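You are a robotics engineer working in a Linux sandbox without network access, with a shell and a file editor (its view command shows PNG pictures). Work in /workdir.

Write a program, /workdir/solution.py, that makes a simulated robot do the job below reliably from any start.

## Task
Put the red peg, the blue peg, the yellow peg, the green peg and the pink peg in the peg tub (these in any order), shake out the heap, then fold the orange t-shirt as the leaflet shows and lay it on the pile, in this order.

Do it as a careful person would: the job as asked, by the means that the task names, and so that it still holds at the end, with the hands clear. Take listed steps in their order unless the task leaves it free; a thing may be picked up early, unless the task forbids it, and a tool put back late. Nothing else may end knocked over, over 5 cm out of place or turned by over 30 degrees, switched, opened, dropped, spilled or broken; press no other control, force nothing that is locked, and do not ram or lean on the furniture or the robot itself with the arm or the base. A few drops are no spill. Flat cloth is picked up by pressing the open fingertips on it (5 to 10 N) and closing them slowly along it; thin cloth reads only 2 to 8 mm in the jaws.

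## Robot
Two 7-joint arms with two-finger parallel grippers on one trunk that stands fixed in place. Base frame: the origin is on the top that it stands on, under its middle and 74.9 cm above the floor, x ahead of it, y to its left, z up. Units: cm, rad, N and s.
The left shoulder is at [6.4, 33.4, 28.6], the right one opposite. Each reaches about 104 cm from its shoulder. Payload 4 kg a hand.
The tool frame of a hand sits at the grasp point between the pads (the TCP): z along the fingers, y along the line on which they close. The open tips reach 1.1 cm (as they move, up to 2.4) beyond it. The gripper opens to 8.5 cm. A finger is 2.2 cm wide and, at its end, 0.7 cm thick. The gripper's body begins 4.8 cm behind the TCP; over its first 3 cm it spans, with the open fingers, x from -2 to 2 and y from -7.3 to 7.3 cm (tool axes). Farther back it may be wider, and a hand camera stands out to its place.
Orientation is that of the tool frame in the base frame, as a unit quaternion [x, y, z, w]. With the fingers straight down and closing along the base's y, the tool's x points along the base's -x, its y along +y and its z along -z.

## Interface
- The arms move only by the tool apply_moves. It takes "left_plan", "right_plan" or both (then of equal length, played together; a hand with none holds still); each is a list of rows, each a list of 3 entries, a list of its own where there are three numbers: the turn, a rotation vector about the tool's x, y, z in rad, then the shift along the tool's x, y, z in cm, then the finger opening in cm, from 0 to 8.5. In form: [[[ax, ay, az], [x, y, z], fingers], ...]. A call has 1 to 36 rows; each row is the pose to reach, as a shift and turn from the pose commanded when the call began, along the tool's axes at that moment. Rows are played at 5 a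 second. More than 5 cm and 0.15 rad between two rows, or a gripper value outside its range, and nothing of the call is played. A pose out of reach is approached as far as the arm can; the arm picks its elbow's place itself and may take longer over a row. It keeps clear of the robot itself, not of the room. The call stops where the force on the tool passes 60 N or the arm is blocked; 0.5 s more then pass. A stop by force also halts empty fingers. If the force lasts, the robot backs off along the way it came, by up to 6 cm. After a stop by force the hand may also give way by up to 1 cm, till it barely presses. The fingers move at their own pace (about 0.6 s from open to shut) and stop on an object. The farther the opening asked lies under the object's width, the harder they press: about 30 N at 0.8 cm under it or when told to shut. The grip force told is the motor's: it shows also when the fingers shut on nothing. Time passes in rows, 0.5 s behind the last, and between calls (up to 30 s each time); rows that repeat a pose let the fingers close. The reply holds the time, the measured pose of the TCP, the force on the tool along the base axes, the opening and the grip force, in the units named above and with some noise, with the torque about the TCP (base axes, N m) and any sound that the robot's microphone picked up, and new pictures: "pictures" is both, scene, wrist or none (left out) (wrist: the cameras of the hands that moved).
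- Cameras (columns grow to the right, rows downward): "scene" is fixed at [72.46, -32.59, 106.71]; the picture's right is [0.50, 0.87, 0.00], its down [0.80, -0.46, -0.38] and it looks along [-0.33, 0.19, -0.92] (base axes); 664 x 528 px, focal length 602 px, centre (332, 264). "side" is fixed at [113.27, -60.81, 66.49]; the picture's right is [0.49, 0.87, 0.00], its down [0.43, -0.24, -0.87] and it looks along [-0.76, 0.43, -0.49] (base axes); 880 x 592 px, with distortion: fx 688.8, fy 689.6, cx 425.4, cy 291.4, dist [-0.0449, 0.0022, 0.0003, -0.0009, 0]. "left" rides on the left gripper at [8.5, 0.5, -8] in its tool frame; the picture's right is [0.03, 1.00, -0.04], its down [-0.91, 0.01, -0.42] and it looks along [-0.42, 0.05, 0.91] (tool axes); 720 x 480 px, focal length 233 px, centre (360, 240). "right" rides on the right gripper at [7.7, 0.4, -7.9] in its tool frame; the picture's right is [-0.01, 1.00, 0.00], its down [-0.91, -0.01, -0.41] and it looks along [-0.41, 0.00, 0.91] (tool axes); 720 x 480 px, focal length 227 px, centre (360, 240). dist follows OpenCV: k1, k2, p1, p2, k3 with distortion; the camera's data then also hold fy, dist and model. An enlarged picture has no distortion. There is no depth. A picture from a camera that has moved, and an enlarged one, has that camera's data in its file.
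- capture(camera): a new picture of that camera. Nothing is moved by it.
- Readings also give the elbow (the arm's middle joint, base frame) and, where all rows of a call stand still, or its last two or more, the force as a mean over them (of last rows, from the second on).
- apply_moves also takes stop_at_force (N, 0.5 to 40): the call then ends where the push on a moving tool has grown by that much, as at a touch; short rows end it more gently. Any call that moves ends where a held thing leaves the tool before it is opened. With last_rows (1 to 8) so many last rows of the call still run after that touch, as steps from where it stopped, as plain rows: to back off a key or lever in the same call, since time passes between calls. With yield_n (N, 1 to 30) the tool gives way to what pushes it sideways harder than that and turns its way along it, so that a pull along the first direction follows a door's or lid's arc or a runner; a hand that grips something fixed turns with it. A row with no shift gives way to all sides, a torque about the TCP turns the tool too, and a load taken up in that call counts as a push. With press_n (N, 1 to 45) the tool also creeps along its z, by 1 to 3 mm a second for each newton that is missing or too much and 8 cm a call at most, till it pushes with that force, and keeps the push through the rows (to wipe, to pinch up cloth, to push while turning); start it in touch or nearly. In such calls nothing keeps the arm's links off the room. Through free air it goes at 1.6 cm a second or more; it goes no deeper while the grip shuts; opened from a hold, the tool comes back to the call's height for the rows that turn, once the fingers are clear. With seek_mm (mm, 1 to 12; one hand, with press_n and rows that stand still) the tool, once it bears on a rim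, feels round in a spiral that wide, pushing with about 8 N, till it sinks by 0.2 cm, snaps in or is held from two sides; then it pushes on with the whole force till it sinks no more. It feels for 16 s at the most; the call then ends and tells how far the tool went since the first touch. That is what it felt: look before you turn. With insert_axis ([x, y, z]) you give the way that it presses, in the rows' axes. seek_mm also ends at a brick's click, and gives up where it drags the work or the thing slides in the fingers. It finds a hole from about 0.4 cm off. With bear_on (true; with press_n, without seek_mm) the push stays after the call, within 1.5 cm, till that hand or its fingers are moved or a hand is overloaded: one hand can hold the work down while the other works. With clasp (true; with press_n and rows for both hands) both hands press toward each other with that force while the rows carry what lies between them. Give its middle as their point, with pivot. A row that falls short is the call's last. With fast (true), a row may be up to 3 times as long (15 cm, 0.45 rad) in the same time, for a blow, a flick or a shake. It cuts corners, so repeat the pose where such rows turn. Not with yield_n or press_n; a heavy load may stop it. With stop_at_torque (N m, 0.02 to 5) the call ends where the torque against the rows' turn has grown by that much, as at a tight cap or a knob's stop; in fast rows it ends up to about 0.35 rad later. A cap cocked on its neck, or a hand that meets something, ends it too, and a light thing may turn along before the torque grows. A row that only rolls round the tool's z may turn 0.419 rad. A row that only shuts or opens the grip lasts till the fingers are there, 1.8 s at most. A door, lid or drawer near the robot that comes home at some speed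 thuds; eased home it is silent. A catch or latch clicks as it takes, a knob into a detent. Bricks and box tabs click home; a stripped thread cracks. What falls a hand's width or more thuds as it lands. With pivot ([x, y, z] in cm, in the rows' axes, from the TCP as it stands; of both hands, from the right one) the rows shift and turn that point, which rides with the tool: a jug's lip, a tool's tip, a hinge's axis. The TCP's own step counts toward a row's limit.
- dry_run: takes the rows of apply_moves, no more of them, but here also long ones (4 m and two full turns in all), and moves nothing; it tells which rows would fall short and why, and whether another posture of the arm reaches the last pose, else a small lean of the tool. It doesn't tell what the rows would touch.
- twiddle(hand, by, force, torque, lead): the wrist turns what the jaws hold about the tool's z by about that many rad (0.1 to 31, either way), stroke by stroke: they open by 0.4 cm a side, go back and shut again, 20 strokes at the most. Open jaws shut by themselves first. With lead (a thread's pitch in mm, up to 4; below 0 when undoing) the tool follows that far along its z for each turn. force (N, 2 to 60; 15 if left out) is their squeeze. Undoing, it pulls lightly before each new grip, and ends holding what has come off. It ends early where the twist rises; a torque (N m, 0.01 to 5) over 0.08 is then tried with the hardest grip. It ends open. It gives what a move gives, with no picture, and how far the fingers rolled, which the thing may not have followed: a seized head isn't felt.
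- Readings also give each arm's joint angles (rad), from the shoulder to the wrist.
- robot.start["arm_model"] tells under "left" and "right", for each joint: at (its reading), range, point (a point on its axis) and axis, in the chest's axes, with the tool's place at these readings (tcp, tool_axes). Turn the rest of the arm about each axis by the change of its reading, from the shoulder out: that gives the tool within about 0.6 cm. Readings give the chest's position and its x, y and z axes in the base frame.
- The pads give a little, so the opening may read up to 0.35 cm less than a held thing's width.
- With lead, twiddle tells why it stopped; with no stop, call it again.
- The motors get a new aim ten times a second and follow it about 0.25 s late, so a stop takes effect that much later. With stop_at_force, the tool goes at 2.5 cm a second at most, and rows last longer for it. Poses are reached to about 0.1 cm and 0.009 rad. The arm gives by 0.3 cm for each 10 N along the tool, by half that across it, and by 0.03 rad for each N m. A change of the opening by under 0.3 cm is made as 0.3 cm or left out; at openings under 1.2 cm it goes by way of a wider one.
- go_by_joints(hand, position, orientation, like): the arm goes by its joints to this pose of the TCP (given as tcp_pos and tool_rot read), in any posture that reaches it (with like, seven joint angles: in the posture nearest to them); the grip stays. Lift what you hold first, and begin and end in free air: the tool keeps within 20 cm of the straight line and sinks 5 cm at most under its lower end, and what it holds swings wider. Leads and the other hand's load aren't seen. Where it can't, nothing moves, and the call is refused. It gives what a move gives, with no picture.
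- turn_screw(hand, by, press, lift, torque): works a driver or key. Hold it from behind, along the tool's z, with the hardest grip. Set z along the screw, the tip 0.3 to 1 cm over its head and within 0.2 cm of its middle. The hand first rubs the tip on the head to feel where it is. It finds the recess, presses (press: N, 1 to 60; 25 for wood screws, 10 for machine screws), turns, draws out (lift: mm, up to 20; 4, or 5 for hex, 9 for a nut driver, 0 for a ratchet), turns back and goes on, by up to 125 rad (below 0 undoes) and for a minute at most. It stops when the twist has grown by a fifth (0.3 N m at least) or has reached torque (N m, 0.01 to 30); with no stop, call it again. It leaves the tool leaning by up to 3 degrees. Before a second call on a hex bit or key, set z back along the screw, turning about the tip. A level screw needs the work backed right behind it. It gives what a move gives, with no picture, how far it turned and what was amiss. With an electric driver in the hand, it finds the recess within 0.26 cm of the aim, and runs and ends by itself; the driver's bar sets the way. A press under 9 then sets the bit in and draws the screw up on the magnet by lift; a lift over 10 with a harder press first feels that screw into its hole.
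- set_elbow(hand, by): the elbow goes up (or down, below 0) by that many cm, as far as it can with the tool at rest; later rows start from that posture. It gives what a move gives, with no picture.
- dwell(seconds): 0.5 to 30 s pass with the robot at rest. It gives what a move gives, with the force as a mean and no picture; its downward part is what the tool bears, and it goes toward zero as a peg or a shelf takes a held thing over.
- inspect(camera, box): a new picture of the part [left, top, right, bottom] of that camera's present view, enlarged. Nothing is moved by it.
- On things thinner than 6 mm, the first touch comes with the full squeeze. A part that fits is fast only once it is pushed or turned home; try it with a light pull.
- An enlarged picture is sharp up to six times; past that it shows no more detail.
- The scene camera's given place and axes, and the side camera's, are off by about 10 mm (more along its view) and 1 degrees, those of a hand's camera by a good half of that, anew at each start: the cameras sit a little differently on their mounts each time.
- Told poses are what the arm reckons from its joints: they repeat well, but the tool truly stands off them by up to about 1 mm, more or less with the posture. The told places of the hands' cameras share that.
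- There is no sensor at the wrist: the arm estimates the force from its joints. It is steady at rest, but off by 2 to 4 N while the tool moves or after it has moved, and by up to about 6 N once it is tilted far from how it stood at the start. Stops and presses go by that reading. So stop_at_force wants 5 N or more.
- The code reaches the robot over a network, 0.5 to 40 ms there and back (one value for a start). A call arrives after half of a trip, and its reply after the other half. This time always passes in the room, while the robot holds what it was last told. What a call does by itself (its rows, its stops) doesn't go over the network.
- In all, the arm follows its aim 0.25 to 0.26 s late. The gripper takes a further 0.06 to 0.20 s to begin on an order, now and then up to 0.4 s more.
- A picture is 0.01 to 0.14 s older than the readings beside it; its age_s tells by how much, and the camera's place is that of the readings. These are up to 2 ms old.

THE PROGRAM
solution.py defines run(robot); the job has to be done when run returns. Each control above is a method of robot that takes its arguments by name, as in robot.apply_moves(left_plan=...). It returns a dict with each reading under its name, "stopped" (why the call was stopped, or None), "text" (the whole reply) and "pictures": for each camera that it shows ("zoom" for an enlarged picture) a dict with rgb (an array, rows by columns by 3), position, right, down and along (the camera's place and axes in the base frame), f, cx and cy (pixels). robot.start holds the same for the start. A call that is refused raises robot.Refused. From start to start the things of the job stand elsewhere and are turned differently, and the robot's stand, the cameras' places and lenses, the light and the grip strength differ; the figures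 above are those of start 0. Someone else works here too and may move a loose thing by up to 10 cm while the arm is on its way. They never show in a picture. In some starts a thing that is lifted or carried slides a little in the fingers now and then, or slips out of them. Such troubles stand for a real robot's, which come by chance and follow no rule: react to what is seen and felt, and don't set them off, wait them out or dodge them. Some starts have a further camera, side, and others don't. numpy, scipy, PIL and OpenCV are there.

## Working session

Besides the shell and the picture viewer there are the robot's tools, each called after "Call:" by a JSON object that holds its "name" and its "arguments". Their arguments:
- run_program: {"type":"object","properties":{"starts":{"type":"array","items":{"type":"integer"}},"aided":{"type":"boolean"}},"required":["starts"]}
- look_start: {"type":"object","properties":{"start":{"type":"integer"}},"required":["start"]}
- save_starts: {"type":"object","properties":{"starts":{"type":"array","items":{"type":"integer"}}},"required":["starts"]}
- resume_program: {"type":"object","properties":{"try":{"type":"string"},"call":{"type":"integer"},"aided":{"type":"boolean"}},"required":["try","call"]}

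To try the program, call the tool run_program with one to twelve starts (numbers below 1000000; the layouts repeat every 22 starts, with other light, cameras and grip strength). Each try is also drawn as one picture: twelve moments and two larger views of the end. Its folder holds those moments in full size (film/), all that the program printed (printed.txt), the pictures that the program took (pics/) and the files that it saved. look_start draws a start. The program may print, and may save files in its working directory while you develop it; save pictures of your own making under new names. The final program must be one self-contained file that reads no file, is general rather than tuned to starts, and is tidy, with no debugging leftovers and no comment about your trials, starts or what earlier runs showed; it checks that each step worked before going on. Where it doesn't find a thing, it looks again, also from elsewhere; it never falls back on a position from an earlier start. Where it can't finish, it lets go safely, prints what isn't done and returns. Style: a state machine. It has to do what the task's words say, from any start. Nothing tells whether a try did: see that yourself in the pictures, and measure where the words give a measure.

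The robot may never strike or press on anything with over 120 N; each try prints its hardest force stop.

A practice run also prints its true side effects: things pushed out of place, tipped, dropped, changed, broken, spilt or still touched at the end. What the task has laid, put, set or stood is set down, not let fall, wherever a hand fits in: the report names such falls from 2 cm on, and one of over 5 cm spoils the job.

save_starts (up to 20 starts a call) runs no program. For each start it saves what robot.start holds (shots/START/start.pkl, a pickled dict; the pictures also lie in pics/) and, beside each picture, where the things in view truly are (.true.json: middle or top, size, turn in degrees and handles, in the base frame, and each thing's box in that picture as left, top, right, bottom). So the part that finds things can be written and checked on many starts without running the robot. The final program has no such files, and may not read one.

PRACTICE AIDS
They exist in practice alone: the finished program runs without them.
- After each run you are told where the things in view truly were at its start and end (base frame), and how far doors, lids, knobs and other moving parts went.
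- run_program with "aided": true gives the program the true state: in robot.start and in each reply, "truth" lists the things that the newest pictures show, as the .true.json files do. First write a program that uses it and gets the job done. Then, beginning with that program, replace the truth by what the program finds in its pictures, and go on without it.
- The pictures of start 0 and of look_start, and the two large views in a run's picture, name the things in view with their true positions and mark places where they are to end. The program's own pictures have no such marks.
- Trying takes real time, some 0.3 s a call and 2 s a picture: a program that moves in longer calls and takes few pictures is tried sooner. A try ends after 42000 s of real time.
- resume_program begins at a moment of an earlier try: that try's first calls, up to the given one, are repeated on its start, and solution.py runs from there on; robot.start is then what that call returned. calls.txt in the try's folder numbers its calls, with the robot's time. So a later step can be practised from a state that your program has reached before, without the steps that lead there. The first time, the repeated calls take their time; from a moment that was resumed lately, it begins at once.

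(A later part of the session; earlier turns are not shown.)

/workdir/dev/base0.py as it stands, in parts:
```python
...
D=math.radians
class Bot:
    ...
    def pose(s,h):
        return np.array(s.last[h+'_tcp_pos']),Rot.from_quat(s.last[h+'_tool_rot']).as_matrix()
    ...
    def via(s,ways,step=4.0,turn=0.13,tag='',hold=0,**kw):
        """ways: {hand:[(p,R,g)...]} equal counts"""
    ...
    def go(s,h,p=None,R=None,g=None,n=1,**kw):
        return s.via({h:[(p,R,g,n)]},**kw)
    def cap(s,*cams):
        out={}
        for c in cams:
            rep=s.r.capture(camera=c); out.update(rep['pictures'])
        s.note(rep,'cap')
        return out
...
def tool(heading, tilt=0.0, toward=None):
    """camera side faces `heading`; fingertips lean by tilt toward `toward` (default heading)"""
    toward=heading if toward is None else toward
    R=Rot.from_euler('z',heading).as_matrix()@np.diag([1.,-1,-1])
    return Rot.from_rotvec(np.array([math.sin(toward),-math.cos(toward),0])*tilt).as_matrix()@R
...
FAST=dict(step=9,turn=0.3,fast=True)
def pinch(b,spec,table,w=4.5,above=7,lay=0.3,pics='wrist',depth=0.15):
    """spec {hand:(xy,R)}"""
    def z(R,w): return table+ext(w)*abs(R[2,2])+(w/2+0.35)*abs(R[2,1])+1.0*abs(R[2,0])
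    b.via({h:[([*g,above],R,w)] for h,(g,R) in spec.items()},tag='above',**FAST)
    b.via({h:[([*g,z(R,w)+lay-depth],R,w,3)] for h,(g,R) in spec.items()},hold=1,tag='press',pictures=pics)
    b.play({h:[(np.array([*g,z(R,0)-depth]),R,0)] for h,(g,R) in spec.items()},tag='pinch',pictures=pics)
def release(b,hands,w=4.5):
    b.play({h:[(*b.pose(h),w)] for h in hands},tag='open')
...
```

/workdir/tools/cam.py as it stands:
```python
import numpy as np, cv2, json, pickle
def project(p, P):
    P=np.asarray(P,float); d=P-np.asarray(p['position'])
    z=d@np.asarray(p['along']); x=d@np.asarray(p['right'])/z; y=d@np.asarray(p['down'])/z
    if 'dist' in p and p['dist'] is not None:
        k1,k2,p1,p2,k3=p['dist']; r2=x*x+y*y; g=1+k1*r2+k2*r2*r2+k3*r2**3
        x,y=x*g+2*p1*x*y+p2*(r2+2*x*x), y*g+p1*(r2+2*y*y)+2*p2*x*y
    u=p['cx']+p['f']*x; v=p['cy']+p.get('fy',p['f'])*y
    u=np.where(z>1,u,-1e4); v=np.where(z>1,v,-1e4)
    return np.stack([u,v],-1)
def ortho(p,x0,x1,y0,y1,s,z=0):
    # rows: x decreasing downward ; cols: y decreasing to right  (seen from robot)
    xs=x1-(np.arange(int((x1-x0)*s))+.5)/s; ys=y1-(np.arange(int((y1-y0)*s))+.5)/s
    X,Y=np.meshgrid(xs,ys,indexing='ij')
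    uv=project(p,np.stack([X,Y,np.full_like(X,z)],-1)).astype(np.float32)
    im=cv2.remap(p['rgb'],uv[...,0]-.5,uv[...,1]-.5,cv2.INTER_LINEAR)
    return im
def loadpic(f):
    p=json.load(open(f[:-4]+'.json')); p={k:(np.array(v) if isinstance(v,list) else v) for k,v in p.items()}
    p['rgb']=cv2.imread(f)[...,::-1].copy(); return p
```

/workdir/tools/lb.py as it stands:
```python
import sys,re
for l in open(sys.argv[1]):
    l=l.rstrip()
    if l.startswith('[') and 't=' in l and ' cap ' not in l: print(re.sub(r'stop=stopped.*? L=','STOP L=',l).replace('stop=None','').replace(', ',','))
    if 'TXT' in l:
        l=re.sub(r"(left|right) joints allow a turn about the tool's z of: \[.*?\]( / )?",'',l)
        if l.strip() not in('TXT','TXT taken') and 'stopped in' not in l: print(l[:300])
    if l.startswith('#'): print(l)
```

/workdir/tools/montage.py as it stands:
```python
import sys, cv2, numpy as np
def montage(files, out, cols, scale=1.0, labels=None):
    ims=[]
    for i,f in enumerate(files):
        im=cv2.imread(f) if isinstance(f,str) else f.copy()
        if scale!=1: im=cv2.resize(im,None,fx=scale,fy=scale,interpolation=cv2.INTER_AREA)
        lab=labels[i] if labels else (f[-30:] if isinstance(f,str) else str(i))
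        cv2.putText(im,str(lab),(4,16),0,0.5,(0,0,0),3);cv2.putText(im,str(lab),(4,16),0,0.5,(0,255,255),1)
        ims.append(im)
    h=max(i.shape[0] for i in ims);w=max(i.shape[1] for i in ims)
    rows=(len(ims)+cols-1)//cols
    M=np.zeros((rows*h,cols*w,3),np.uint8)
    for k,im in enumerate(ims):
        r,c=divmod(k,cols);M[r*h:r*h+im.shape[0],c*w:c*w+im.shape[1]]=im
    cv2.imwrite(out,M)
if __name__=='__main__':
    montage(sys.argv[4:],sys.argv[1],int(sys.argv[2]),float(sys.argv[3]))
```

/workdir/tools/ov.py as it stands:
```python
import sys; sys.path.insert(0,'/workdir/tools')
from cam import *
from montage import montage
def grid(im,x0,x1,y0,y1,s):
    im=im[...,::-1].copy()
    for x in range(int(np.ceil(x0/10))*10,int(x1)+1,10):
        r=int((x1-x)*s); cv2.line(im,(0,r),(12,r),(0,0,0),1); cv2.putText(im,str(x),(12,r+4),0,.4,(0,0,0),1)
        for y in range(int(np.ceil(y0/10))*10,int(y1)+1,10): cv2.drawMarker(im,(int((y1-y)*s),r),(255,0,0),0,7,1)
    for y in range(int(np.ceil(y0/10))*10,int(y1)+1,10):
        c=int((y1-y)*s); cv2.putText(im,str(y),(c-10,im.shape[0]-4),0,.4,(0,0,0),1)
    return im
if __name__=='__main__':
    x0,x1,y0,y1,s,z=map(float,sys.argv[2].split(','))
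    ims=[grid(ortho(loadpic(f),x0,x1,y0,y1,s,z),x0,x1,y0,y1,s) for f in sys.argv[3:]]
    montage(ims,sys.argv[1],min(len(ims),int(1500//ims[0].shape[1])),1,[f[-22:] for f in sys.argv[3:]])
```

View /workdir/view/a.png

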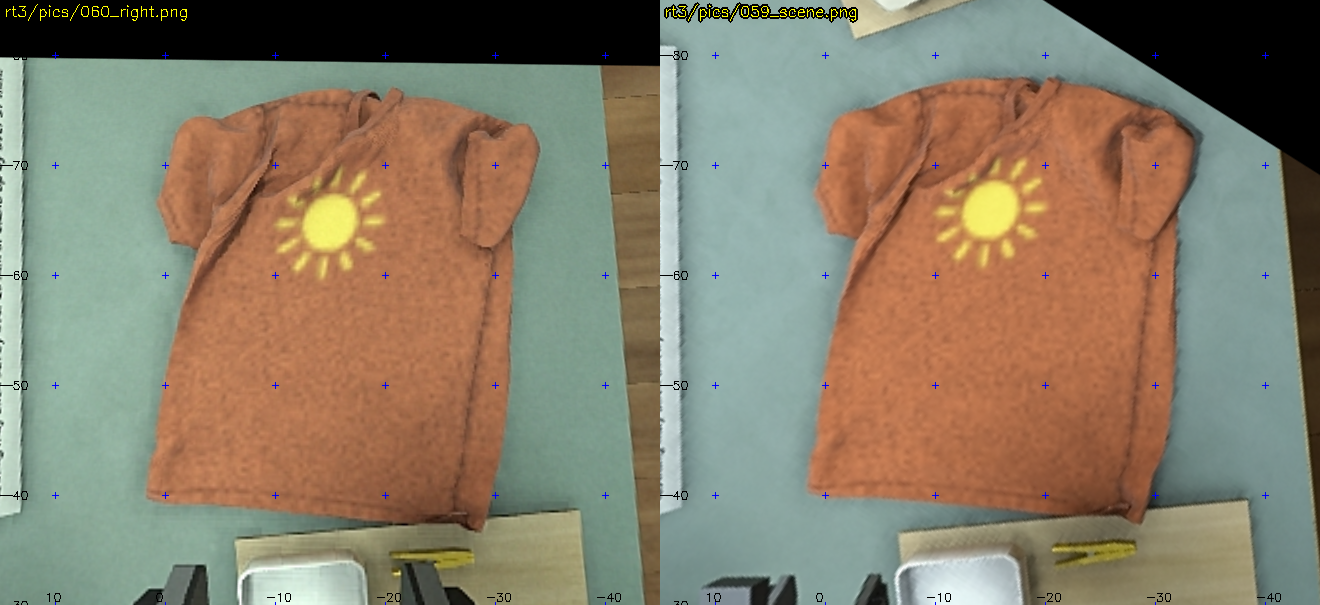

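```bash
cd /workdir; cat >> dev/base0.py <<'E'
def held(b,h): return b.last[h+'_opening']>0.08
def seq(b,ws,**k): return b.via({h:[x[h] for x in ws] for h in ws[0]},**k)
def yaw(a,R): return Rot.from_euler('z',a).as_matrix()@R
def lean(a,toward,R): return Rot.from_rotvec(np.array([math.sin(toward),-math.cos(toward),0])*a).as_matrix()@R
E
cat > dev/e6.py <<'E'
def run(robot):
    b=Bot(robot); table=-0.6
    RL=tool(D(-35),D(17)); RR=tool(D(30),0)
    b.via({'left':[([60,3,30],RL,None)],'right':[([66,-28,25],RR,None)]},**FAST)
    pinch(b,{'left':([73.2,-4.0],RL),'right':([73.2,-30.5],RR)},table)
    for h,g,R in(('left',[72.5,-4.5],RL),('right',[72.5,-30],RR)):
        if not held(b,h):
            b.go(h,b.pose(h)[0]+[0,0,4],None,4.5); pinch(b,{h:(g,R)},table,depth=.35)
    ym=-14
    def both(x,z,t,w): return {'left':([x,ym+w,z],lean(D(t),0,tool(D(-35),D(10))),None),'right':([x,ym-w,z],lean(D(t),0,tool(D(30),0)),None)}
    seq(b,[both(66,25,10,13),both(58,52,20,13)],tag='lift',**FAST)
    seq(b,[both(58,52,20,20)],step=1.2,stop_at_force=5,tag='stretch')
    w=(b.pose('left')[0][1]-b.pose('right')[0][1])/2-0.5
    b.cap('side')
    ws=[both(58+dx,52+dz,20,w) for dx,dz in [(3,3),(0,0),(-3,-3),(0,0)]*3]
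    seq(b,ws,step=4.9,tag='shake')
    b.cap('side')
    seq(b,[both(80,48,35,w),both(80,40,35,w),both(77,34,30,w),both(44,4,0,w),both(39,3,0,w)],tag='lay')
    release(b,('left','right'))
    b.via({'left':[([38,ym+w,15],None,None),([35,20,45],tool(0),None)],'right':[([38,ym-w,15],None,None),([52,-13,38],tool(0,D(20)),None)]},**FAST)
    b.cap('side','right')
E
cat dev/base0.py dev/e6.py > solution.py
```

```text
(no output)
```

Call:
{"name": "resume_program", "arguments": {"try": "008_start3", "call": 45, "aided": true}}

```text
start 3: the program ran to its end; ended at 118 s after 14 calls; force stops 0; side effects: none; picture: runs/010_start3/film.png
truly, at the start (base frame, cm): red peg middle [23.1, -24.8, 0.9], turned 99.0 degrees; peg tub inside top [27.5, -12.9, 0.7], turned 5.0 degrees; blue peg middle [15.6, -30.9, 0.0], turned 156.0 degrees; yellow peg middle [33.9, -24.1, 0.9], turned 96.0 degrees; green peg middle [25.8, -34.3, 0.9], turned 89.0 degrees; pink peg middle [18.1, -38.7, 0.2], turned 62.0 degrees; orange t-shirt middle [59.0, -1.0, 2.6], its own corners (two of the hem, then the upper outer ends) [[59.5, -8.9, -0.4], [58.6, -1.7, -0.4], [68.8, 4.0, -0.5], [51.3, -6.5, -0.5]], the middle of its top edge [61.2, 7.4, -0.1], 21% lying open; folding leaflet middle [59.0, 23.3, 12.7], turned 0.0 degrees; peg tub middle [27.5, -12.9, 2.1], turned 5.0 degrees
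truly, at the end (base frame, cm): red peg middle [22.9, -24.7, 0.9], turned 99.0 degrees; peg tub inside top [27.4, -12.8, 0.7], turned 4.0 degrees; blue peg middle [15.6, -30.9, 0.0], turned 156.0 degrees; yellow peg middle [33.7, -24.2, 0.9], turned 96.0 degrees; green peg middle [25.5, -34.3, 0.9], turned 89.0 degrees; pink peg middle [18.1, -38.7, 0.2], turned 62.0 degrees; orange t-shirt middle [48.7, -14.7, 0.1], its own corners (two of the hem, then the upper outer ends) [[70.5, 0.7, 0.9], [69.4, -29.5, -0.4], [38.0, -28.2, 2.7], [36.9, 7.3, 1.0]], the middle of its top edge [44.8, -16.5, 0.4], 74% lying open; peg tub middle [27.4, -12.8, 2.1], turned 4.0 degrees; folding leaflet middle [59.0, 23.3, 12.7], turned 0.0 degrees
```

```bash
cd /workdir; python tools/lb.py runs/010_start3/log.txt | cut -c1-200; ls runs/010_start3/pics/*.png | tail -8; cat > tools/last.py <<'E'
import sys,glob; sys.path.insert(0,'/workdir/tools')
from montage import montage
fs=sorted(glob.glob(f'/workdir/runs/{sys.argv[1]}/pics/*.png'))
fs=[f for f in fs if any(k in f.split('/')[-1] for k in sys.argv[2].split(','))][-int(sys.argv[3]):]
montage(fs,'/workdir/view/a.png',int(sys.argv[4]),float(sys.argv[5]),[f.split('/')[-1] for f in fs])
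E
python tools/last.py 010_start3 side,right 4 2 0.8
```

```text
[   1.8] t=94.0   L=[60.07,3.17,30.24] o=4.55 F=[-1.0,1.4,2.2] R=[66.05,-28.11,25.08] o=4.55 F=[0.0,1.0,-0.3]
[   3.3] t=96.1 above  L=[73.19,-3.92,6.89] o=4.55 F=[-0.1,2.0,1.3] R=[73.17,-30.46,6.95] o=4.55 F=[0.9,-0.5,1.1]
[  11.5] t=97.4 press  L=[73.28,-3.92,2.0] o=4.55 F=[0.8,1.0,4.5] R=[73.28,-30.52,1.94] o=4.55 F=[0.3,-0.2,3.0]
[  25.3] t=98.7 pinch  L=[73.1,-4.28,2.22] o=0.23 F=[-1.1,-0.9,6.6] R=[73.29,-30.18,2.12] o=0.36 F=[-0.5,1.8,8.9]
[  45.7] t=100.7 lift  L=[58.13,-0.91,51.58] o=0.23 F=[-1.7,0.1,0.2] R=[58.12,-27.15,51.44] o=0.31 F=[-0.9,0.0,-1.6]
[  70.8] t=103.2 stretch STOP L=[57.99,2.82,51.86] o=0.23 F=[-0.7,-3.1,2.9] R=[58.09,-30.93,51.79] o=0.36 F=[-0.5,3.8,0.5]
[ 122.1] t=108.4 shake  L=[58.05,2.43,51.97] o=0.23 F=[-1.3,-0.9,2.8] R=[58.04,-30.36,51.91] o=0.36 F=[-0.9,1.6,0.1]
[ 185.7] t=114.0 lay  L=[38.95,2.6,3.1] o=0.23 F=[0.4,-1.2,2.2] R=[39.13,-30.43,3.18] o=0.36 F=[3.0,2.8,2.1]
[ 207.2] t=115.8 open  L=[38.9,2.57,3.14] o=4.47 F=[-0.1,0.7,2.4] R=[39.05,-30.41,3.08] o=4.47 F=[1.1,-0.1,0.8]
[ 219.7] t=118.1   L=[35.15,20.13,44.91] o=4.47 F=[0.6,0.6,1.9] R=[52.0,-13.02,38.05] o=4.47 F=[-0.2,0.9,-0.4]
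runs/010_start3/pics/065_left.png
runs/010_start3/pics/065_right.png
runs/010_start3/pics/067_left.png
runs/010_start3/pics/067_right.png
runs/010_start3/pics/071_side.png
runs/010_start3/pics/073_side.png
runs/010_start3/pics/078_side.png
runs/010_start3/pics/079_right.png
```

View /workdir/view/a.png

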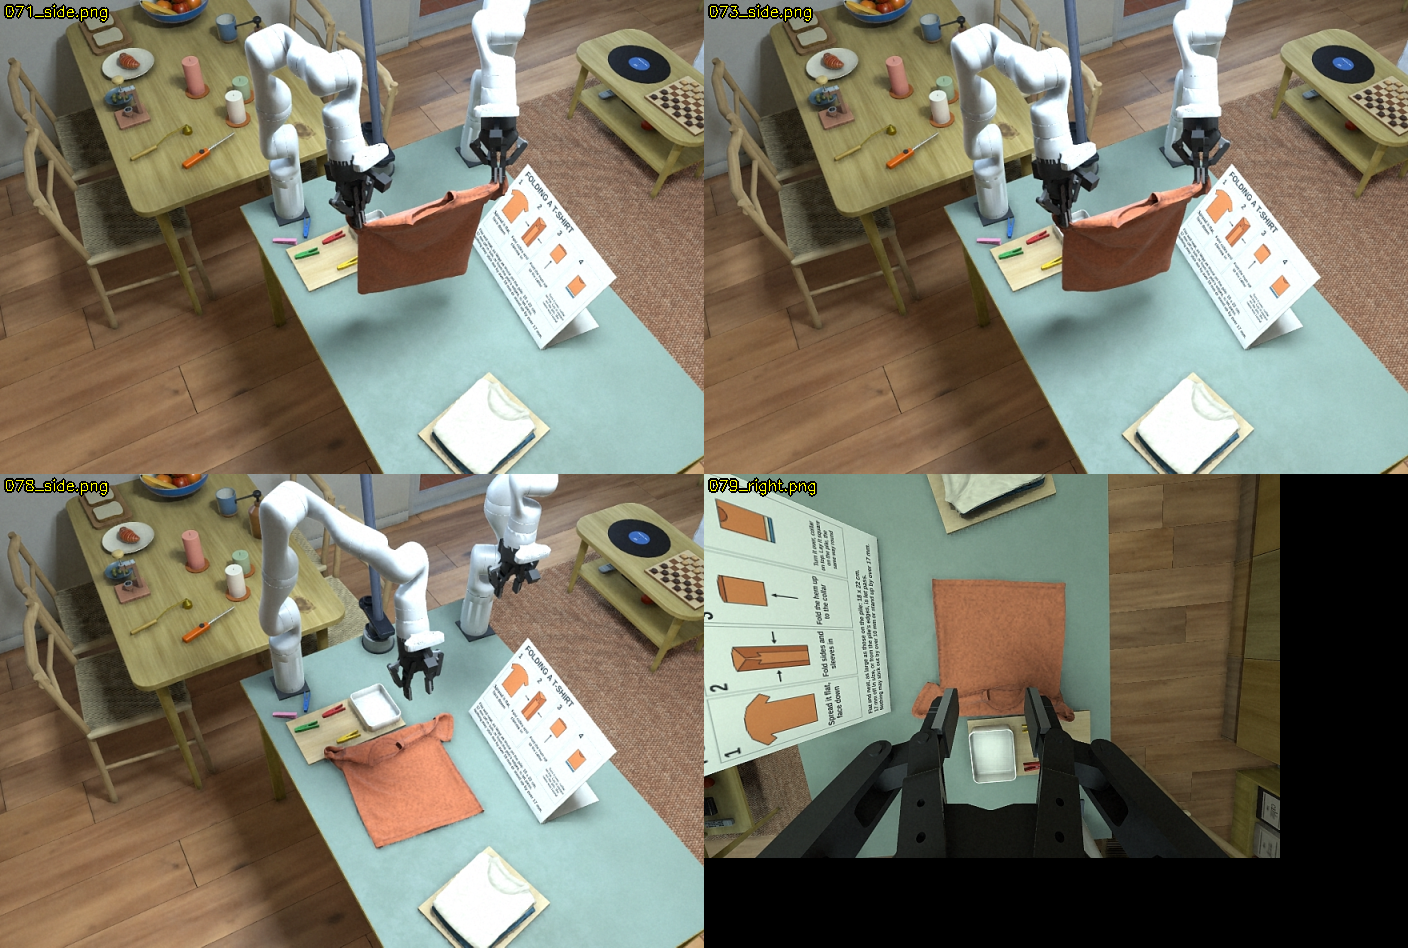

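```bash
cd /workdir; python tools/ov.py view/a.png 28,80,-42,15,12,0 runs/010_start3/pics/079_right.png runs/010_start3/pics/078_side.png; tail -3 runs/010_start3/calls.txt
```

```text
57 118.1 s apply_moves
58 118.2 s capture
59 118.2 s capture
```

View /workdir/view/a.png

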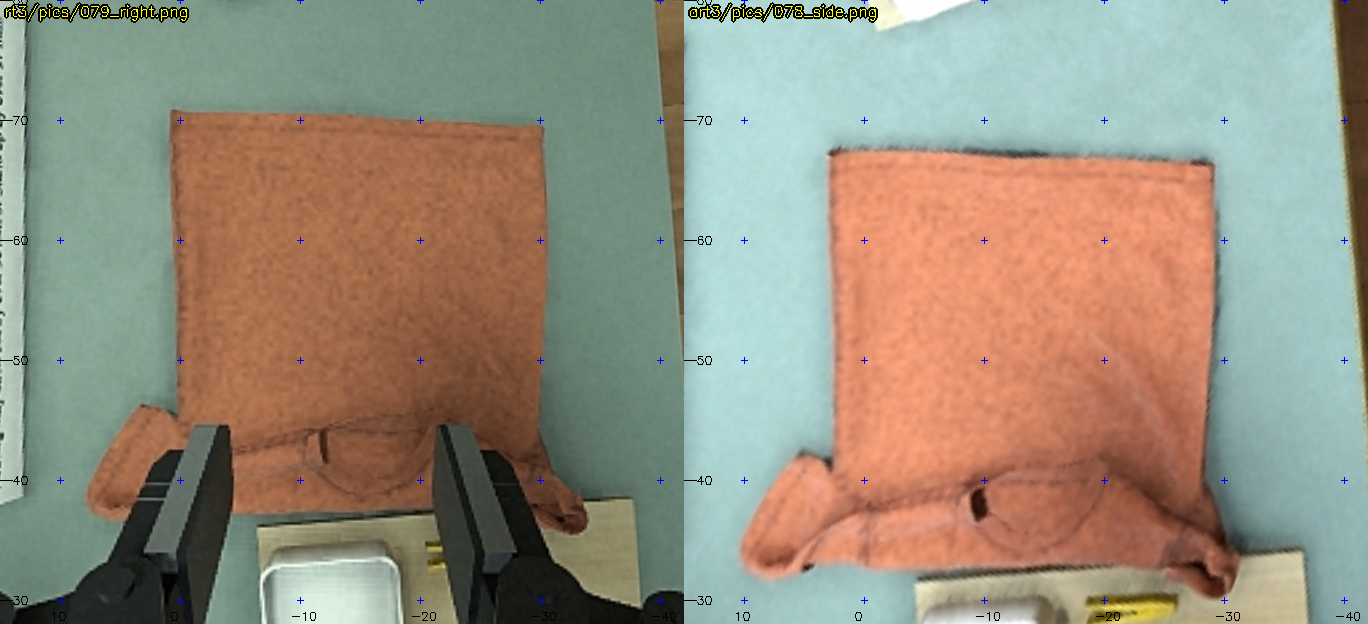

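```bash
cd /workdir; cat >> dev/base0.py <<'E'
def look(b,h,c,z=36,hd=0.0):
    """put the camera of hand h above c"""
    u=np.array([math.cos(hd),math.sin(hd)]); p=np.asarray(c,float)-u*17
    b.go(h,[*p,z],tool(hd,D(25)),8.5,**FAST); return b.cap(h)
E
cat > dev/e7.py <<'E'
def run(robot):
    b=Bot(robot); table=-0.6; h='right'
    R=tool(D(-90))
    b.go(h,[66,-15,15],R,4.5,**FAST)
    pinch(b,{h:([69.0,-15],R)},table,pics='none')
    b.via({h:[([71,-15,3],R,None),([77,-15,3],lean(D(10),0,R),None),([77.5,-15,2.2],None,None)]},step=2.5)
    release(b,[h],3)
    b.via({h:[([77,-15,10],None,None),([52,-16,12],tool(0),3)]},**FAST)
    b.cap('side')
    pinch(b,{h:([50.5,-16],tool(0))},table+0.4,w=3,pics='wrist')
    b.via({h:[([49,-16,6],None,None),([45,-16,8.5],None,None)]},step=2.5)
    b.cap('side')
    b.via({h:[([41,-16,6],None,None),([37.5,-16,3.5],None,None)]},step=2.5)
    release(b,[h],3)
    b.go(h,[38,-16,14])
    look(b,h,[57,-15]); b.cap('side')
E
cat dev/base0.py dev/e7.py > solution.py
```

```text
(no output)
```

Call:
{"name": "resume_program", "arguments": {"try": "010_start3", "call": 59, "aided": true}}

```text
start 3: the program ran to its end; ended at 141 s after 19 calls; force stops 0; side effects: none; picture: runs/011_start3/film.png
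truly, at the start (base frame, cm): red peg middle [23.1, -24.8, 0.9], turned 99.0 degrees; peg tub inside top [27.5, -12.9, 0.7], turned 5.0 degrees; blue peg middle [15.6, -30.9, 0.0], turned 156.0 degrees; yellow peg middle [33.9, -24.1, 0.9], turned 96.0 degrees; green peg middle [25.8, -34.3, 0.9], turned 89.0 degrees; pink peg middle [18.1, -38.7, 0.2], turned 62.0 degrees; orange t-shirt middle [59.0, -1.0, 2.6], its own corners (two of the hem, then the upper outer ends) [[59.5, -8.9, -0.4], [58.6, -1.7, -0.4], [68.8, 4.0, -0.5], [51.3, -6.5, -0.5]], the middle of its top edge [61.2, 7.4, -0.1], 21% lying open; folding leaflet middle [59.0, 23.3, 12.7], turned 0.0 degrees; peg tub middle [27.5, -12.9, 2.1], turned 5.0 degrees
truly, at the end (base frame, cm): red peg middle [22.9, -24.7, 0.9], turned 99.0 degrees; peg tub inside top [27.4, -12.8, 0.7], turned 4.0 degrees; blue peg middle [15.6, -30.9, 0.0], turned 156.0 degrees; yellow peg middle [33.7, -24.2, 0.9], turned 96.0 degrees; green peg middle [25.5, -34.3, 0.9], turned 89.0 degrees; pink peg middle [18.1, -38.7, 0.2], turned 62.0 degrees; orange t-shirt middle [49.6, -15.2, 0.1], its own corners (two of the hem, then the upper outer ends) [[71.3, -2.0, 0.8], [71.2, -26.8, -0.4], [36.6, -29.3, 0.9], [39.7, 5.4, 1.1]], the middle of its top edge [42.0, -17.6, 1.7], 69% lying open; peg tub middle [27.4, -12.8, 2.1], turned 4.0 degrees; peg board middle [28.2, -22.8, -0.1], turned 4.0 degrees; folding leaflet middle [59.0, 23.3, 12.7], turned 0.0 degrees
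```

```bash
cd /workdir; python tools/lb.py runs/011_start3/log.txt | cut -c1-200 | sed 's/L=.*R=/R=/'; python tools/last.py 011_start3 side,right 6 3 0.6
```

```text
[   2.1] t=120.7   R=[65.88,-14.89,15.06] o=4.52 F=[0.3,-0.2,-0.2]
[   3.0] t=121.5 above  R=[69.26,-14.87,7.54] o=4.52 F=[1.4,0.4,3.1]
[   9.8] t=122.8 press  R=[68.89,-15.1,1.71] o=4.55 F=[-0.2,0.3,8.6]
[  21.3] t=124.0 pinch  R=[69.07,-14.97,2.01] o=0.31 F=[-1.7,0.1,13.2]
[  35.6] t=125.5   R=[77.47,-15.01,2.1] o=0.31 F=[-3.8,0.7,9.7]
[  49.2] t=127.6 open  R=[77.51,-15.02,2.27] o=2.99 F=[-0.1,0.6,1.7]
[  54.6] t=129.6   R=[51.75,-16.15,11.1] o=3.04 F=[0.2,0.3,-0.1]
[  56.9] t=131.2 above  R=[50.62,-16.03,6.77] o=3.04 F=[1.1,0.5,0.7]
[  64.9] t=132.5 press  R=[50.42,-16.0,2.4] o=3.04 F=[0.4,-0.6,1.8]
[  80.6] t=133.7 pinch  R=[50.62,-15.97,2.25] o=0.29 F=[0.0,-1.0,3.9]
[  91.8] t=135.1   R=[44.89,-16.03,8.32] o=0.29 F=[1.3,-0.7,-1.1]
[ 104.1] t=136.4   R=[37.51,-15.98,3.58] o=0.29 F=[0.4,0.5,1.0]
[ 113.9] t=137.6 open  R=[37.5,-16.02,3.49] o=2.96 F=[0.2,0.9,0.3]
[ 120.4] t=138.7   R=[37.99,-15.98,14.03] o=2.96 F=[-0.1,0.6,-0.5]
[ 121.8] t=140.6   R=[40.09,-15.03,35.95] o=8.48 F=[-0.4,1.2,1.2]
```

View /workdir/view/a.png

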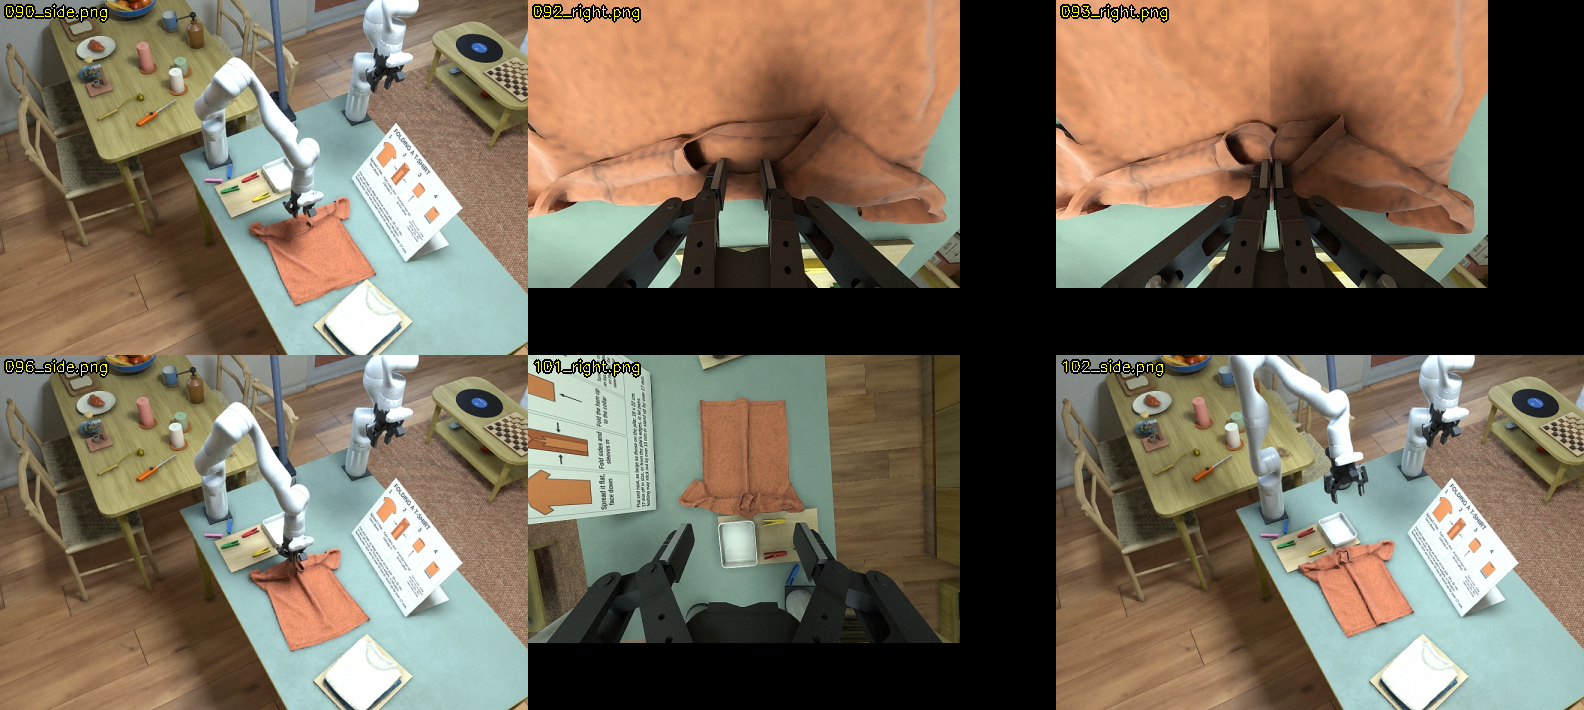

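```bash
cd /workdir; cat > dev/e8.py <<'E'
def run(robot):
    b=Bot(robot); table=-0.6
    RL=tool(D(-35),D(20)); RR=tool(D(-90),0)
    b.via({'left':[([60,3,30],RL,None)],'right':[([66,-28,25],RR,None)]},**FAST)
    pinch(b,{'left':([75.0,-10.5],RL),'right':([74.8,-25.5],RR)},table,w=4)
    for h,g,R in(('left',[74.5,-10.5],RL),('right',[74.3,-25.5],RR)):
        if not held(b,h):
            b.go(h,b.pose(h)[0]+[0,0,4],None,4.5); pinch(b,{h:(g,R)},table,depth=.35)
    ym=-13
    def both(x,z,t,w): return {'left':([x,ym+w,z],lean(D(t),0,tool(D(-35),D(10))),None),'right':([x,ym-w,z],lean(D(t),0,RR),None)}
    seq(b,[both(66,25,10,8.5),both(58,52,20,8.5)],tag='lift',**FAST)
    seq(b,[both(58,52,20,16)],step=1.2,stop_at_force=5,tag='stretch')
    w=(b.pose('left')[0][1]-b.pose('right')[0][1])/2-0.7
    b.cap('side')
    seq(b,[both(80,48,35,w),both(80,40,35,w),both(78,35,30,w),both(48,4,0,w),both(42,2.8,0,w)],tag='lay')
    b.cap('side')
    release(b,('left','right'))
    b.via({'left':[([41,ym+w,15],None,None),([35,20,45],tool(0),None)],'right':[([41,ym-w,15],None,None),([42,-13,38],tool(0,D(25)),8.5)]},**FAST)
    b.cap('side','right')
E
cat dev/base0.py dev/e8.py > solution.py
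```

```text
(no output)
```

Call:
{"name": "resume_program", "arguments": {"try": "008_start3", "call": 45, "aided": true}}

```text
start 3: the program ran to its end; ended at 119 s after 13 calls; force stops 0; side effects: none; picture: runs/012_start3/film.png
truly, at the start (base frame, cm): red peg middle [23.1, -24.8, 0.9], turned 99.0 degrees; peg tub inside top [27.5, -12.9, 0.7], turned 5.0 degrees; blue peg middle [15.6, -30.9, 0.0], turned 156.0 degrees; yellow peg middle [33.9, -24.1, 0.9], turned 96.0 degrees; green peg middle [25.8, -34.3, 0.9], turned 89.0 degrees; pink peg middle [18.1, -38.7, 0.2], turned 62.0 degrees; orange t-shirt middle [59.0, -1.0, 2.6], its own corners (two of the hem, then the upper outer ends) [[59.5, -8.9, -0.4], [58.6, -1.7, -0.4], [68.8, 4.0, -0.5], [51.3, -6.5, -0.5]], the middle of its top edge [61.2, 7.4, -0.1], 21% lying open; folding leaflet middle [59.0, 23.3, 12.7], turned 0.0 degrees; peg tub middle [27.5, -12.9, 2.1], turned 5.0 degrees
truly, at the end (base frame, cm): red peg middle [23.1, -24.8, 0.9], turned 99.0 degrees; peg tub inside top [27.5, -12.9, 0.7], turned 5.0 degrees; blue peg middle [15.6, -30.9, 0.0], turned 156.0 degrees; yellow peg middle [33.9, -24.1, 0.9], turned 96.0 degrees; green peg middle [25.8, -34.3, 0.9], turned 89.0 degrees; pink peg middle [18.1, -38.7, 0.2], turned 62.0 degrees; orange t-shirt middle [76.4, -13.5, 1.8], its own corners (two of the hem, then the upper outer ends) [[73.5, -0.8, -0.4], [75.4, -18.3, -0.4], [71.2, -27.2, 0.8], [79.4, 4.3, 0.4]], the middle of its top edge [78.1, -15.4, 4.8], 23% lying open; peg tub middle [27.5, -12.9, 2.1], turned 5.0 degrees; peg board middle [28.4, -22.8, -0.1], turned 5.0 degrees; folding leaflet middle [59.0, 23.3, 12.7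], turned 0.0 degrees
```

```bash
cd /workdir; python tools/lb.py runs/012_start3/log.txt | cut -c1-200; python tools/last.py 012_start3 side,right 4 2 0.7
```

```text
[   2.0] t=94.1   L=[60.01,3.23,30.27] o=4.55 F=[-0.8,1.2,3.2] R=[66.03,-28.06,25.05] o=4.55 F=[-0.2,0.6,0.4]
[   3.9] t=96.4 above  L=[75.16,-10.53,7.01] o=4.16 F=[-1.2,1.2,3.2] R=[74.89,-25.47,7.07] o=4.11 F=[0.5,-0.6,0.2]
[  21.5] t=98.5 press  L=[75.0,-10.62,2.11] o=4.0 F=[-0.6,0.2,4.9] R=[74.83,-25.54,1.87] o=4.11 F=[1.6,0.1,2.0]
[  36.0] t=99.7 pinch  L=[75.04,-10.54,2.27] o=0.36 F=[-0.1,-0.2,7.6] R=[74.83,-25.45,2.0] o=0.29 F=[-0.6,-0.2,5.6]
[  76.1] t=102.6 lift  L=[57.99,-4.59,51.39] o=0.31 F=[-0.5,2.0,2.6] R=[57.97,-21.63,51.64] o=0.29 F=[-0.5,-0.1,0.6]
[  96.3] t=104.4 stretch STOP L=[57.85,-2.74,51.52] o=0.31 F=[-1.5,-1.8,2.5] R=[57.97,-23.45,51.69] o=0.29 F=[-0.1,3.1,1.6]
[ 122.9] t=106.6 lay  L=[75.1,-2.85,48.73] o=0.31 F=[-1.5,-1.2,2.9] R=[76.35,-22.99,48.61] o=0.29 F=[-1.4,2.3,0.2]
      TXT left hand out of reach, approached as far as the arm can: row 5 (row 5: joint 4 at its end (1 is at the shoulder); short by 1.4 cm and 0.017 rad) / 
[ 139.0] t=108.5 open  L=[75.0,-2.81,48.75] o=4.55 F=[-1.1,0.8,3.2] R=[76.22,-23.01,48.69] o=4.52 F=[-0.4,0.3,0.2]
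[ 148.6] t=118.5   L=[34.95,20.04,45.02] o=4.52 F=[0.5,-0.5,2.2] R=[42.09,-12.88,37.99] o=8.53 F=[-0.2,0.3,-0.2]
```

View /workdir/view/a.png

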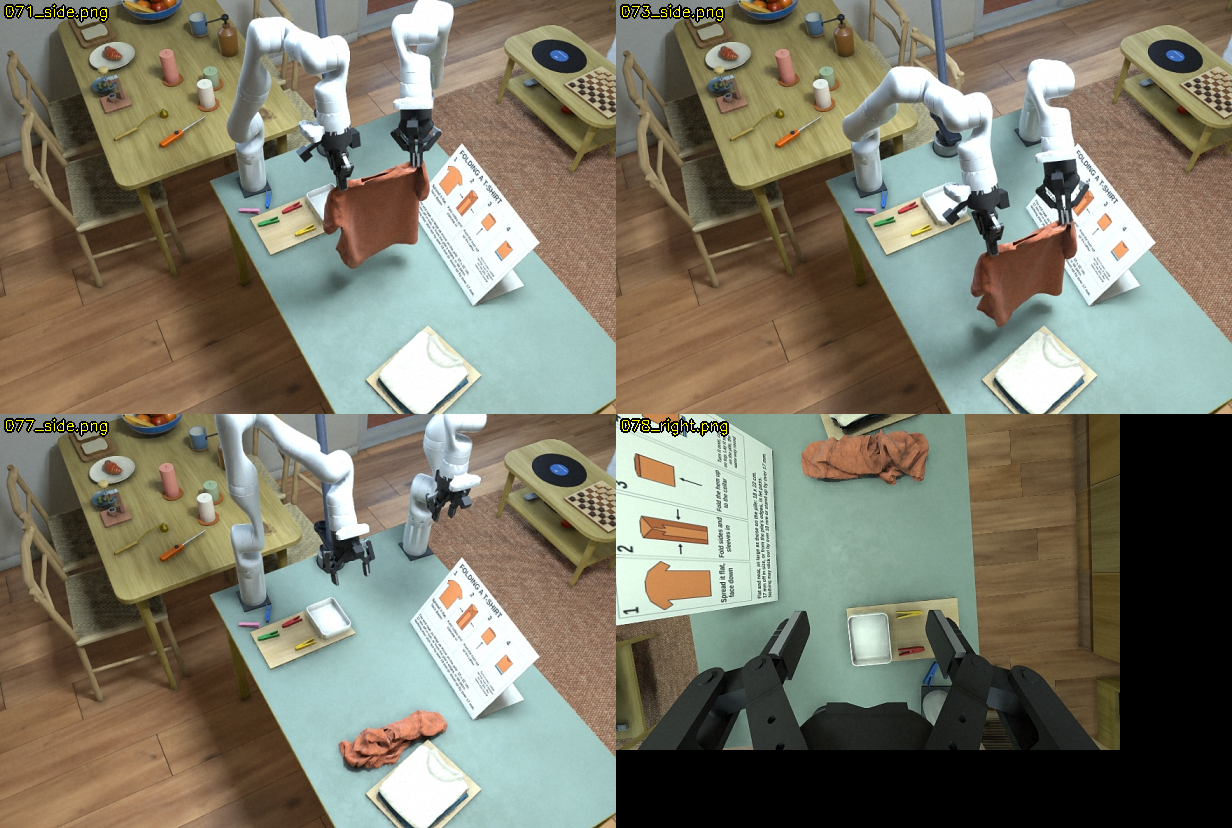

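```bash
cd /workdir; tail -9 runs/012_start3/calls.txt; cat > dev/e8b.py <<'E'
def run(robot):
    b=Bot(robot); table=-0.6; b.grip={'left':0,'right':0}
    RR=tool(D(-90),0)
    ym=-13
    def both(x,z,t,w): return {'left':([x,ym+w,z],lean(D(t),0,tool(D(-35),D(10))),None),'right':([x,ym-w,z],lean(D(t),0,RR),None)}
    w=(b.pose('left')[0][1]-b.pose('right')[0][1])/2-0.7
    seq(b,[both(68,48,40,w),both(80,46,55,w),both(80,39,50,w),both(78,35,42,w),both(48,4,0,w),both(41,2.8,0,w)],tag='lay')
    b.cap('side')
    release(b,('left','right'))
    b.via({'left':[([41,ym+w,15],None,None),([35,20,45],tool(0),None)],'right':[([41,ym-w,15],None,None),([42,-13,38],tool(0,D(25)),8.5)]},**FAST)
    b.cap('side','right')
E
cat dev/base0.py dev/e8b.py > solution.py
```

```text
50 102.6 s apply_moves
51 104.4 s apply_moves
52 104.4 s capture
53 106.6 s apply_moves
54 106.7 s capture
55 108.5 s apply_moves
56 118.5 s apply_moves
57 118.5 s capture
58 118.6 s capture
```

Call:
{"name": "resume_program", "arguments": {"try": "012_start3", "call": 52, "aided": true}}

```text
start 3: the program ran to its end; ended at 114 s after 6 calls; force stops 0; side effects: none; picture: runs/013_start3/film.png
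truly, at the start (base frame, cm): red peg middle [23.1, -24.8, 0.9], turned 99.0 degrees; peg tub inside top [27.5, -12.9, 0.7], turned 5.0 degrees; blue peg middle [15.6, -30.9, 0.0], turned 156.0 degrees; yellow peg middle [33.9, -24.1, 0.9], turned 96.0 degrees; green peg middle [25.8, -34.3, 0.9], turned 89.0 degrees; pink peg middle [18.1, -38.7, 0.2], turned 62.0 degrees; orange t-shirt middle [59.0, -1.0, 2.6], its own corners (two of the hem, then the upper outer ends) [[59.5, -8.9, -0.4], [58.6, -1.7, -0.4], [68.8, 4.0, -0.5], [51.3, -6.5, -0.5]], the middle of its top edge [61.2, 7.4, -0.1], 21% lying open; folding leaflet middle [59.0, 23.3, 12.7], turned 0.0 degrees; peg tub middle [27.5, -12.9, 2.1], turned 5.0 degrees
truly, at the end (base frame, cm): red peg middle [23.1, -24.8, 0.9], turned 99.0 degrees; peg tub inside top [27.5, -12.9, 0.7], turned 5.0 degrees; blue peg middle [15.6, -30.9, 0.0], turned 156.0 degrees; yellow peg middle [33.9, -24.1, 0.9], turned 96.0 degrees; green peg middle [25.8, -34.3, 0.9], turned 89.0 degrees; pink peg middle [18.1, -38.7, 0.2], turned 62.0 degrees; orange t-shirt middle [54.0, -10.0, 0.2], its own corners (two of the hem, then the upper outer ends) [[73.4, 6.9, -0.4], [72.2, -19.5, -0.1], [50.0, -26.6, -0.5], [46.7, 7.4, 1.2]], the middle of its top edge [43.4, -14.3, 1.3], 75% lying open; peg tub middle [27.5, -12.9, 2.1], turned 5.0 degrees; peg board middle [28.4, -22.8, -0.1], turned 5.0 degrees; folding leaflet middle [59.0, 23.3, 12.7], turned 0.0 degrees
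```

```bash
cd /workdir; python tools/lb.py runs/013_start3/log.txt | cut -c1-200; python tools/ov.py view/b.png 28,90,-42,15,9,0 $(ls runs/013_start3/pics/*right.png | tail -1);  python tools/montage.py view/a.png 2 0.9 $(ls runs/013_start3/pics/*side.png | tail -2 | head -1) view/b.png; tail -1 runs/013_start3/calls.txt
```

```text
[  59.7] t=110.0 lay  L=[41.25,-2.94,2.84] o=0.31 F=[0.5,-0.5,2.7] R=[40.91,-22.77,2.88] o=0.29 F=[1.4,1.5,0.8]
[  75.3] t=111.9 open  L=[41.19,-2.85,2.76] o=4.52 F=[-0.8,-0.1,2.0] R=[40.82,-22.75,2.85] o=4.47 F=[1.4,0.4,0.0]
[  83.7] t=114.2   L=[35.16,20.04,44.99] o=4.52 F=[0.6,0.1,1.8] R=[42.08,-12.85,38.04] o=8.48 F=[-0.6,0.5,1.0]
58 114.3 s capture
```

View /workdir/view/a.png

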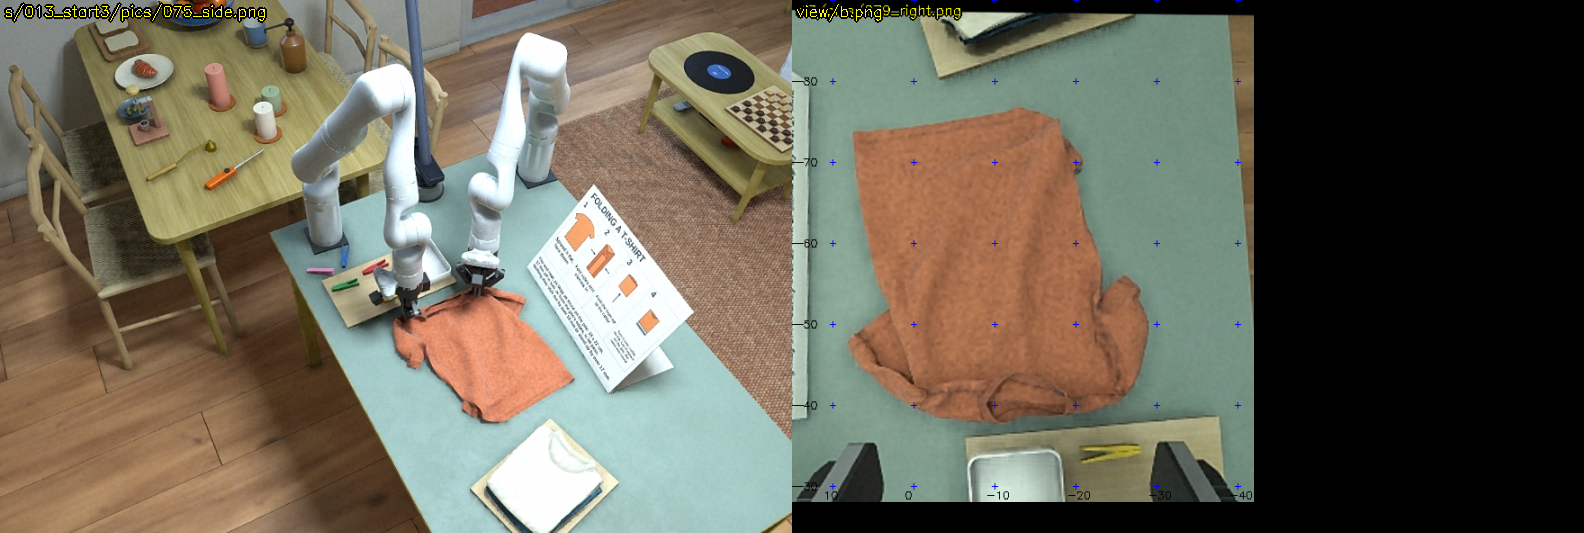

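```bash
cd /workdir; sed -n 46,56p runs/010_start3/calls.txt; cat > dev/e9.py <<'E'
def run(robot):
    b=Bot(robot); table=-0.6; b.grip={'left':0,'right':0}
    ym=-14
    def both(x,z,t,w): return {'left':([x,ym+w,z],lean(D(t),0,tool(D(-35),D(10))),None),'right':([x,ym-w,z],lean(D(t),0,tool(D(30),0)),None)}
    w=(b.pose('left')[0][1]-b.pose('right')[0][1])/2-0.8
    seq(b,[both(41,44,5,w),both(41,35,5,w),both(44,30,5,w),both(68,10,8,w),both(72,8,8,w)],tag='lay')
    b.cap('side')
    seq(b,[both(72.5,2.6,8,w)],step=2)
    b.cap('side')
    release(b,('left','right'))
    b.via({'left':[([70,ym+w,15],None,None),([35,20,45],tool(0),None)],'right':[([71,ym-w,15],None,None),([44,-13,38],tool(0,D(25)),8.5)]},**FAST)
    b.cap('side','right')
E
cat dev/base0.py dev/e9.py > solution.py
```

```text
46 94.0 s apply_moves
47 96.1 s apply_moves
48 97.4 s apply_moves
49 98.7 s apply_moves
50 100.7 s apply_moves
51 103.2 s apply_moves
52 103.2 s capture
53 108.4 s apply_moves
54 108.4 s capture
55 114.0 s apply_moves
56 115.8 s apply_moves
```

Call:
{"name": "resume_program", "arguments": {"try": "010_start3", "call": 52, "aided": true}}

```text
start 3: the program ran to its end; ended at 114 s after 8 calls; force stops 0; side effects: none; picture: runs/014_start3/film.png
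truly, at the start (base frame, cm): red peg middle [23.1, -24.8, 0.9], turned 99.0 degrees; peg tub inside top [27.5, -12.9, 0.7], turned 5.0 degrees; blue peg middle [15.6, -30.9, 0.0], turned 156.0 degrees; yellow peg middle [33.9, -24.1, 0.9], turned 96.0 degrees; green peg middle [25.8, -34.3, 0.9], turned 89.0 degrees; pink peg middle [18.1, -38.7, 0.2], turned 62.0 degrees; orange t-shirt middle [59.0, -1.0, 2.6], its own corners (two of the hem, then the upper outer ends) [[59.5, -8.9, -0.4], [58.6, -1.7, -0.4], [68.8, 4.0, -0.5], [51.3, -6.5, -0.5]], the middle of its top edge [61.2, 7.4, -0.1], 21% lying open; folding leaflet middle [59.0, 23.3, 12.7], turned 0.0 degrees; peg tub middle [27.5, -12.9, 2.1], turned 5.0 degrees
truly, at the end (base frame, cm): red peg middle [23.1, -24.8, 0.9], turned 99.0 degrees; peg tub inside top [27.5, -12.9, 0.7], turned 5.0 degrees; blue peg middle [15.6, -30.9, 0.0], turned 156.0 degrees; yellow peg middle [33.9, -24.1, 0.9], turned 96.0 degrees; green peg middle [25.8, -34.3, 0.9], turned 89.0 degrees; pink peg middle [18.1, -38.7, 0.2], turned 62.0 degrees; orange t-shirt middle [60.6, -14.1, 0.0], its own corners (two of the hem, then the upper outer ends) [[40.2, 0.9, -0.4], [38.9, -28.1, 0.1], [73.5, -28.9, 0.5], [72.3, 6.9, -0.2]], the middle of its top edge [78.9, -16.3, -0.2], 87% lying open; peg tub middle [27.5, -12.9, 2.1], turned 5.0 degrees; peg board middle [28.4, -22.8, -0.1], turned 5.0 degrees; folding leaflet middle [59.0, 23.3, 12.7], turned 0.0 degrees
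```

```bash
cd /workdir; R=014_start3; python tools/lb.py runs/$R/log.txt | cut -c1-200; python tools/ov.py view/b.png 28,90,-42,15,9,0 $(ls runs/$R/pics/*right.png | tail -1);  python tools/montage.py view/a.png 3 0.7 $(ls runs/$R/pics/*side.png | tail -3 | head -2) view/b.png; tail -1 runs/$R/calls.txt
```

```text
[  63.6] t=107.8 lay  L=[72.17,2.57,7.95] o=0.23 F=[-0.3,-1.2,1.6] R=[72.01,-30.34,7.9] o=0.36 F=[-1.2,2.5,0.3]
[  83.1] t=109.2   L=[72.51,2.03,2.67] o=0.23 F=[0.1,0.1,1.8] R=[72.49,-30.13,2.72] o=0.36 F=[0.5,1.8,1.1]
[ 100.4] t=111.2 open  L=[72.52,2.05,2.67] o=4.47 F=[-0.4,0.6,1.7] R=[72.48,-30.15,2.64] o=4.52 F=[0.4,1.1,0.7]
[ 107.9] t=114.2   L=[35.16,19.94,45.02] o=4.47 F=[0.9,0.4,1.3] R=[43.78,-13.14,37.75] o=8.53 F=[0.4,-0.5,0.8]
60 114.2 s capture
```

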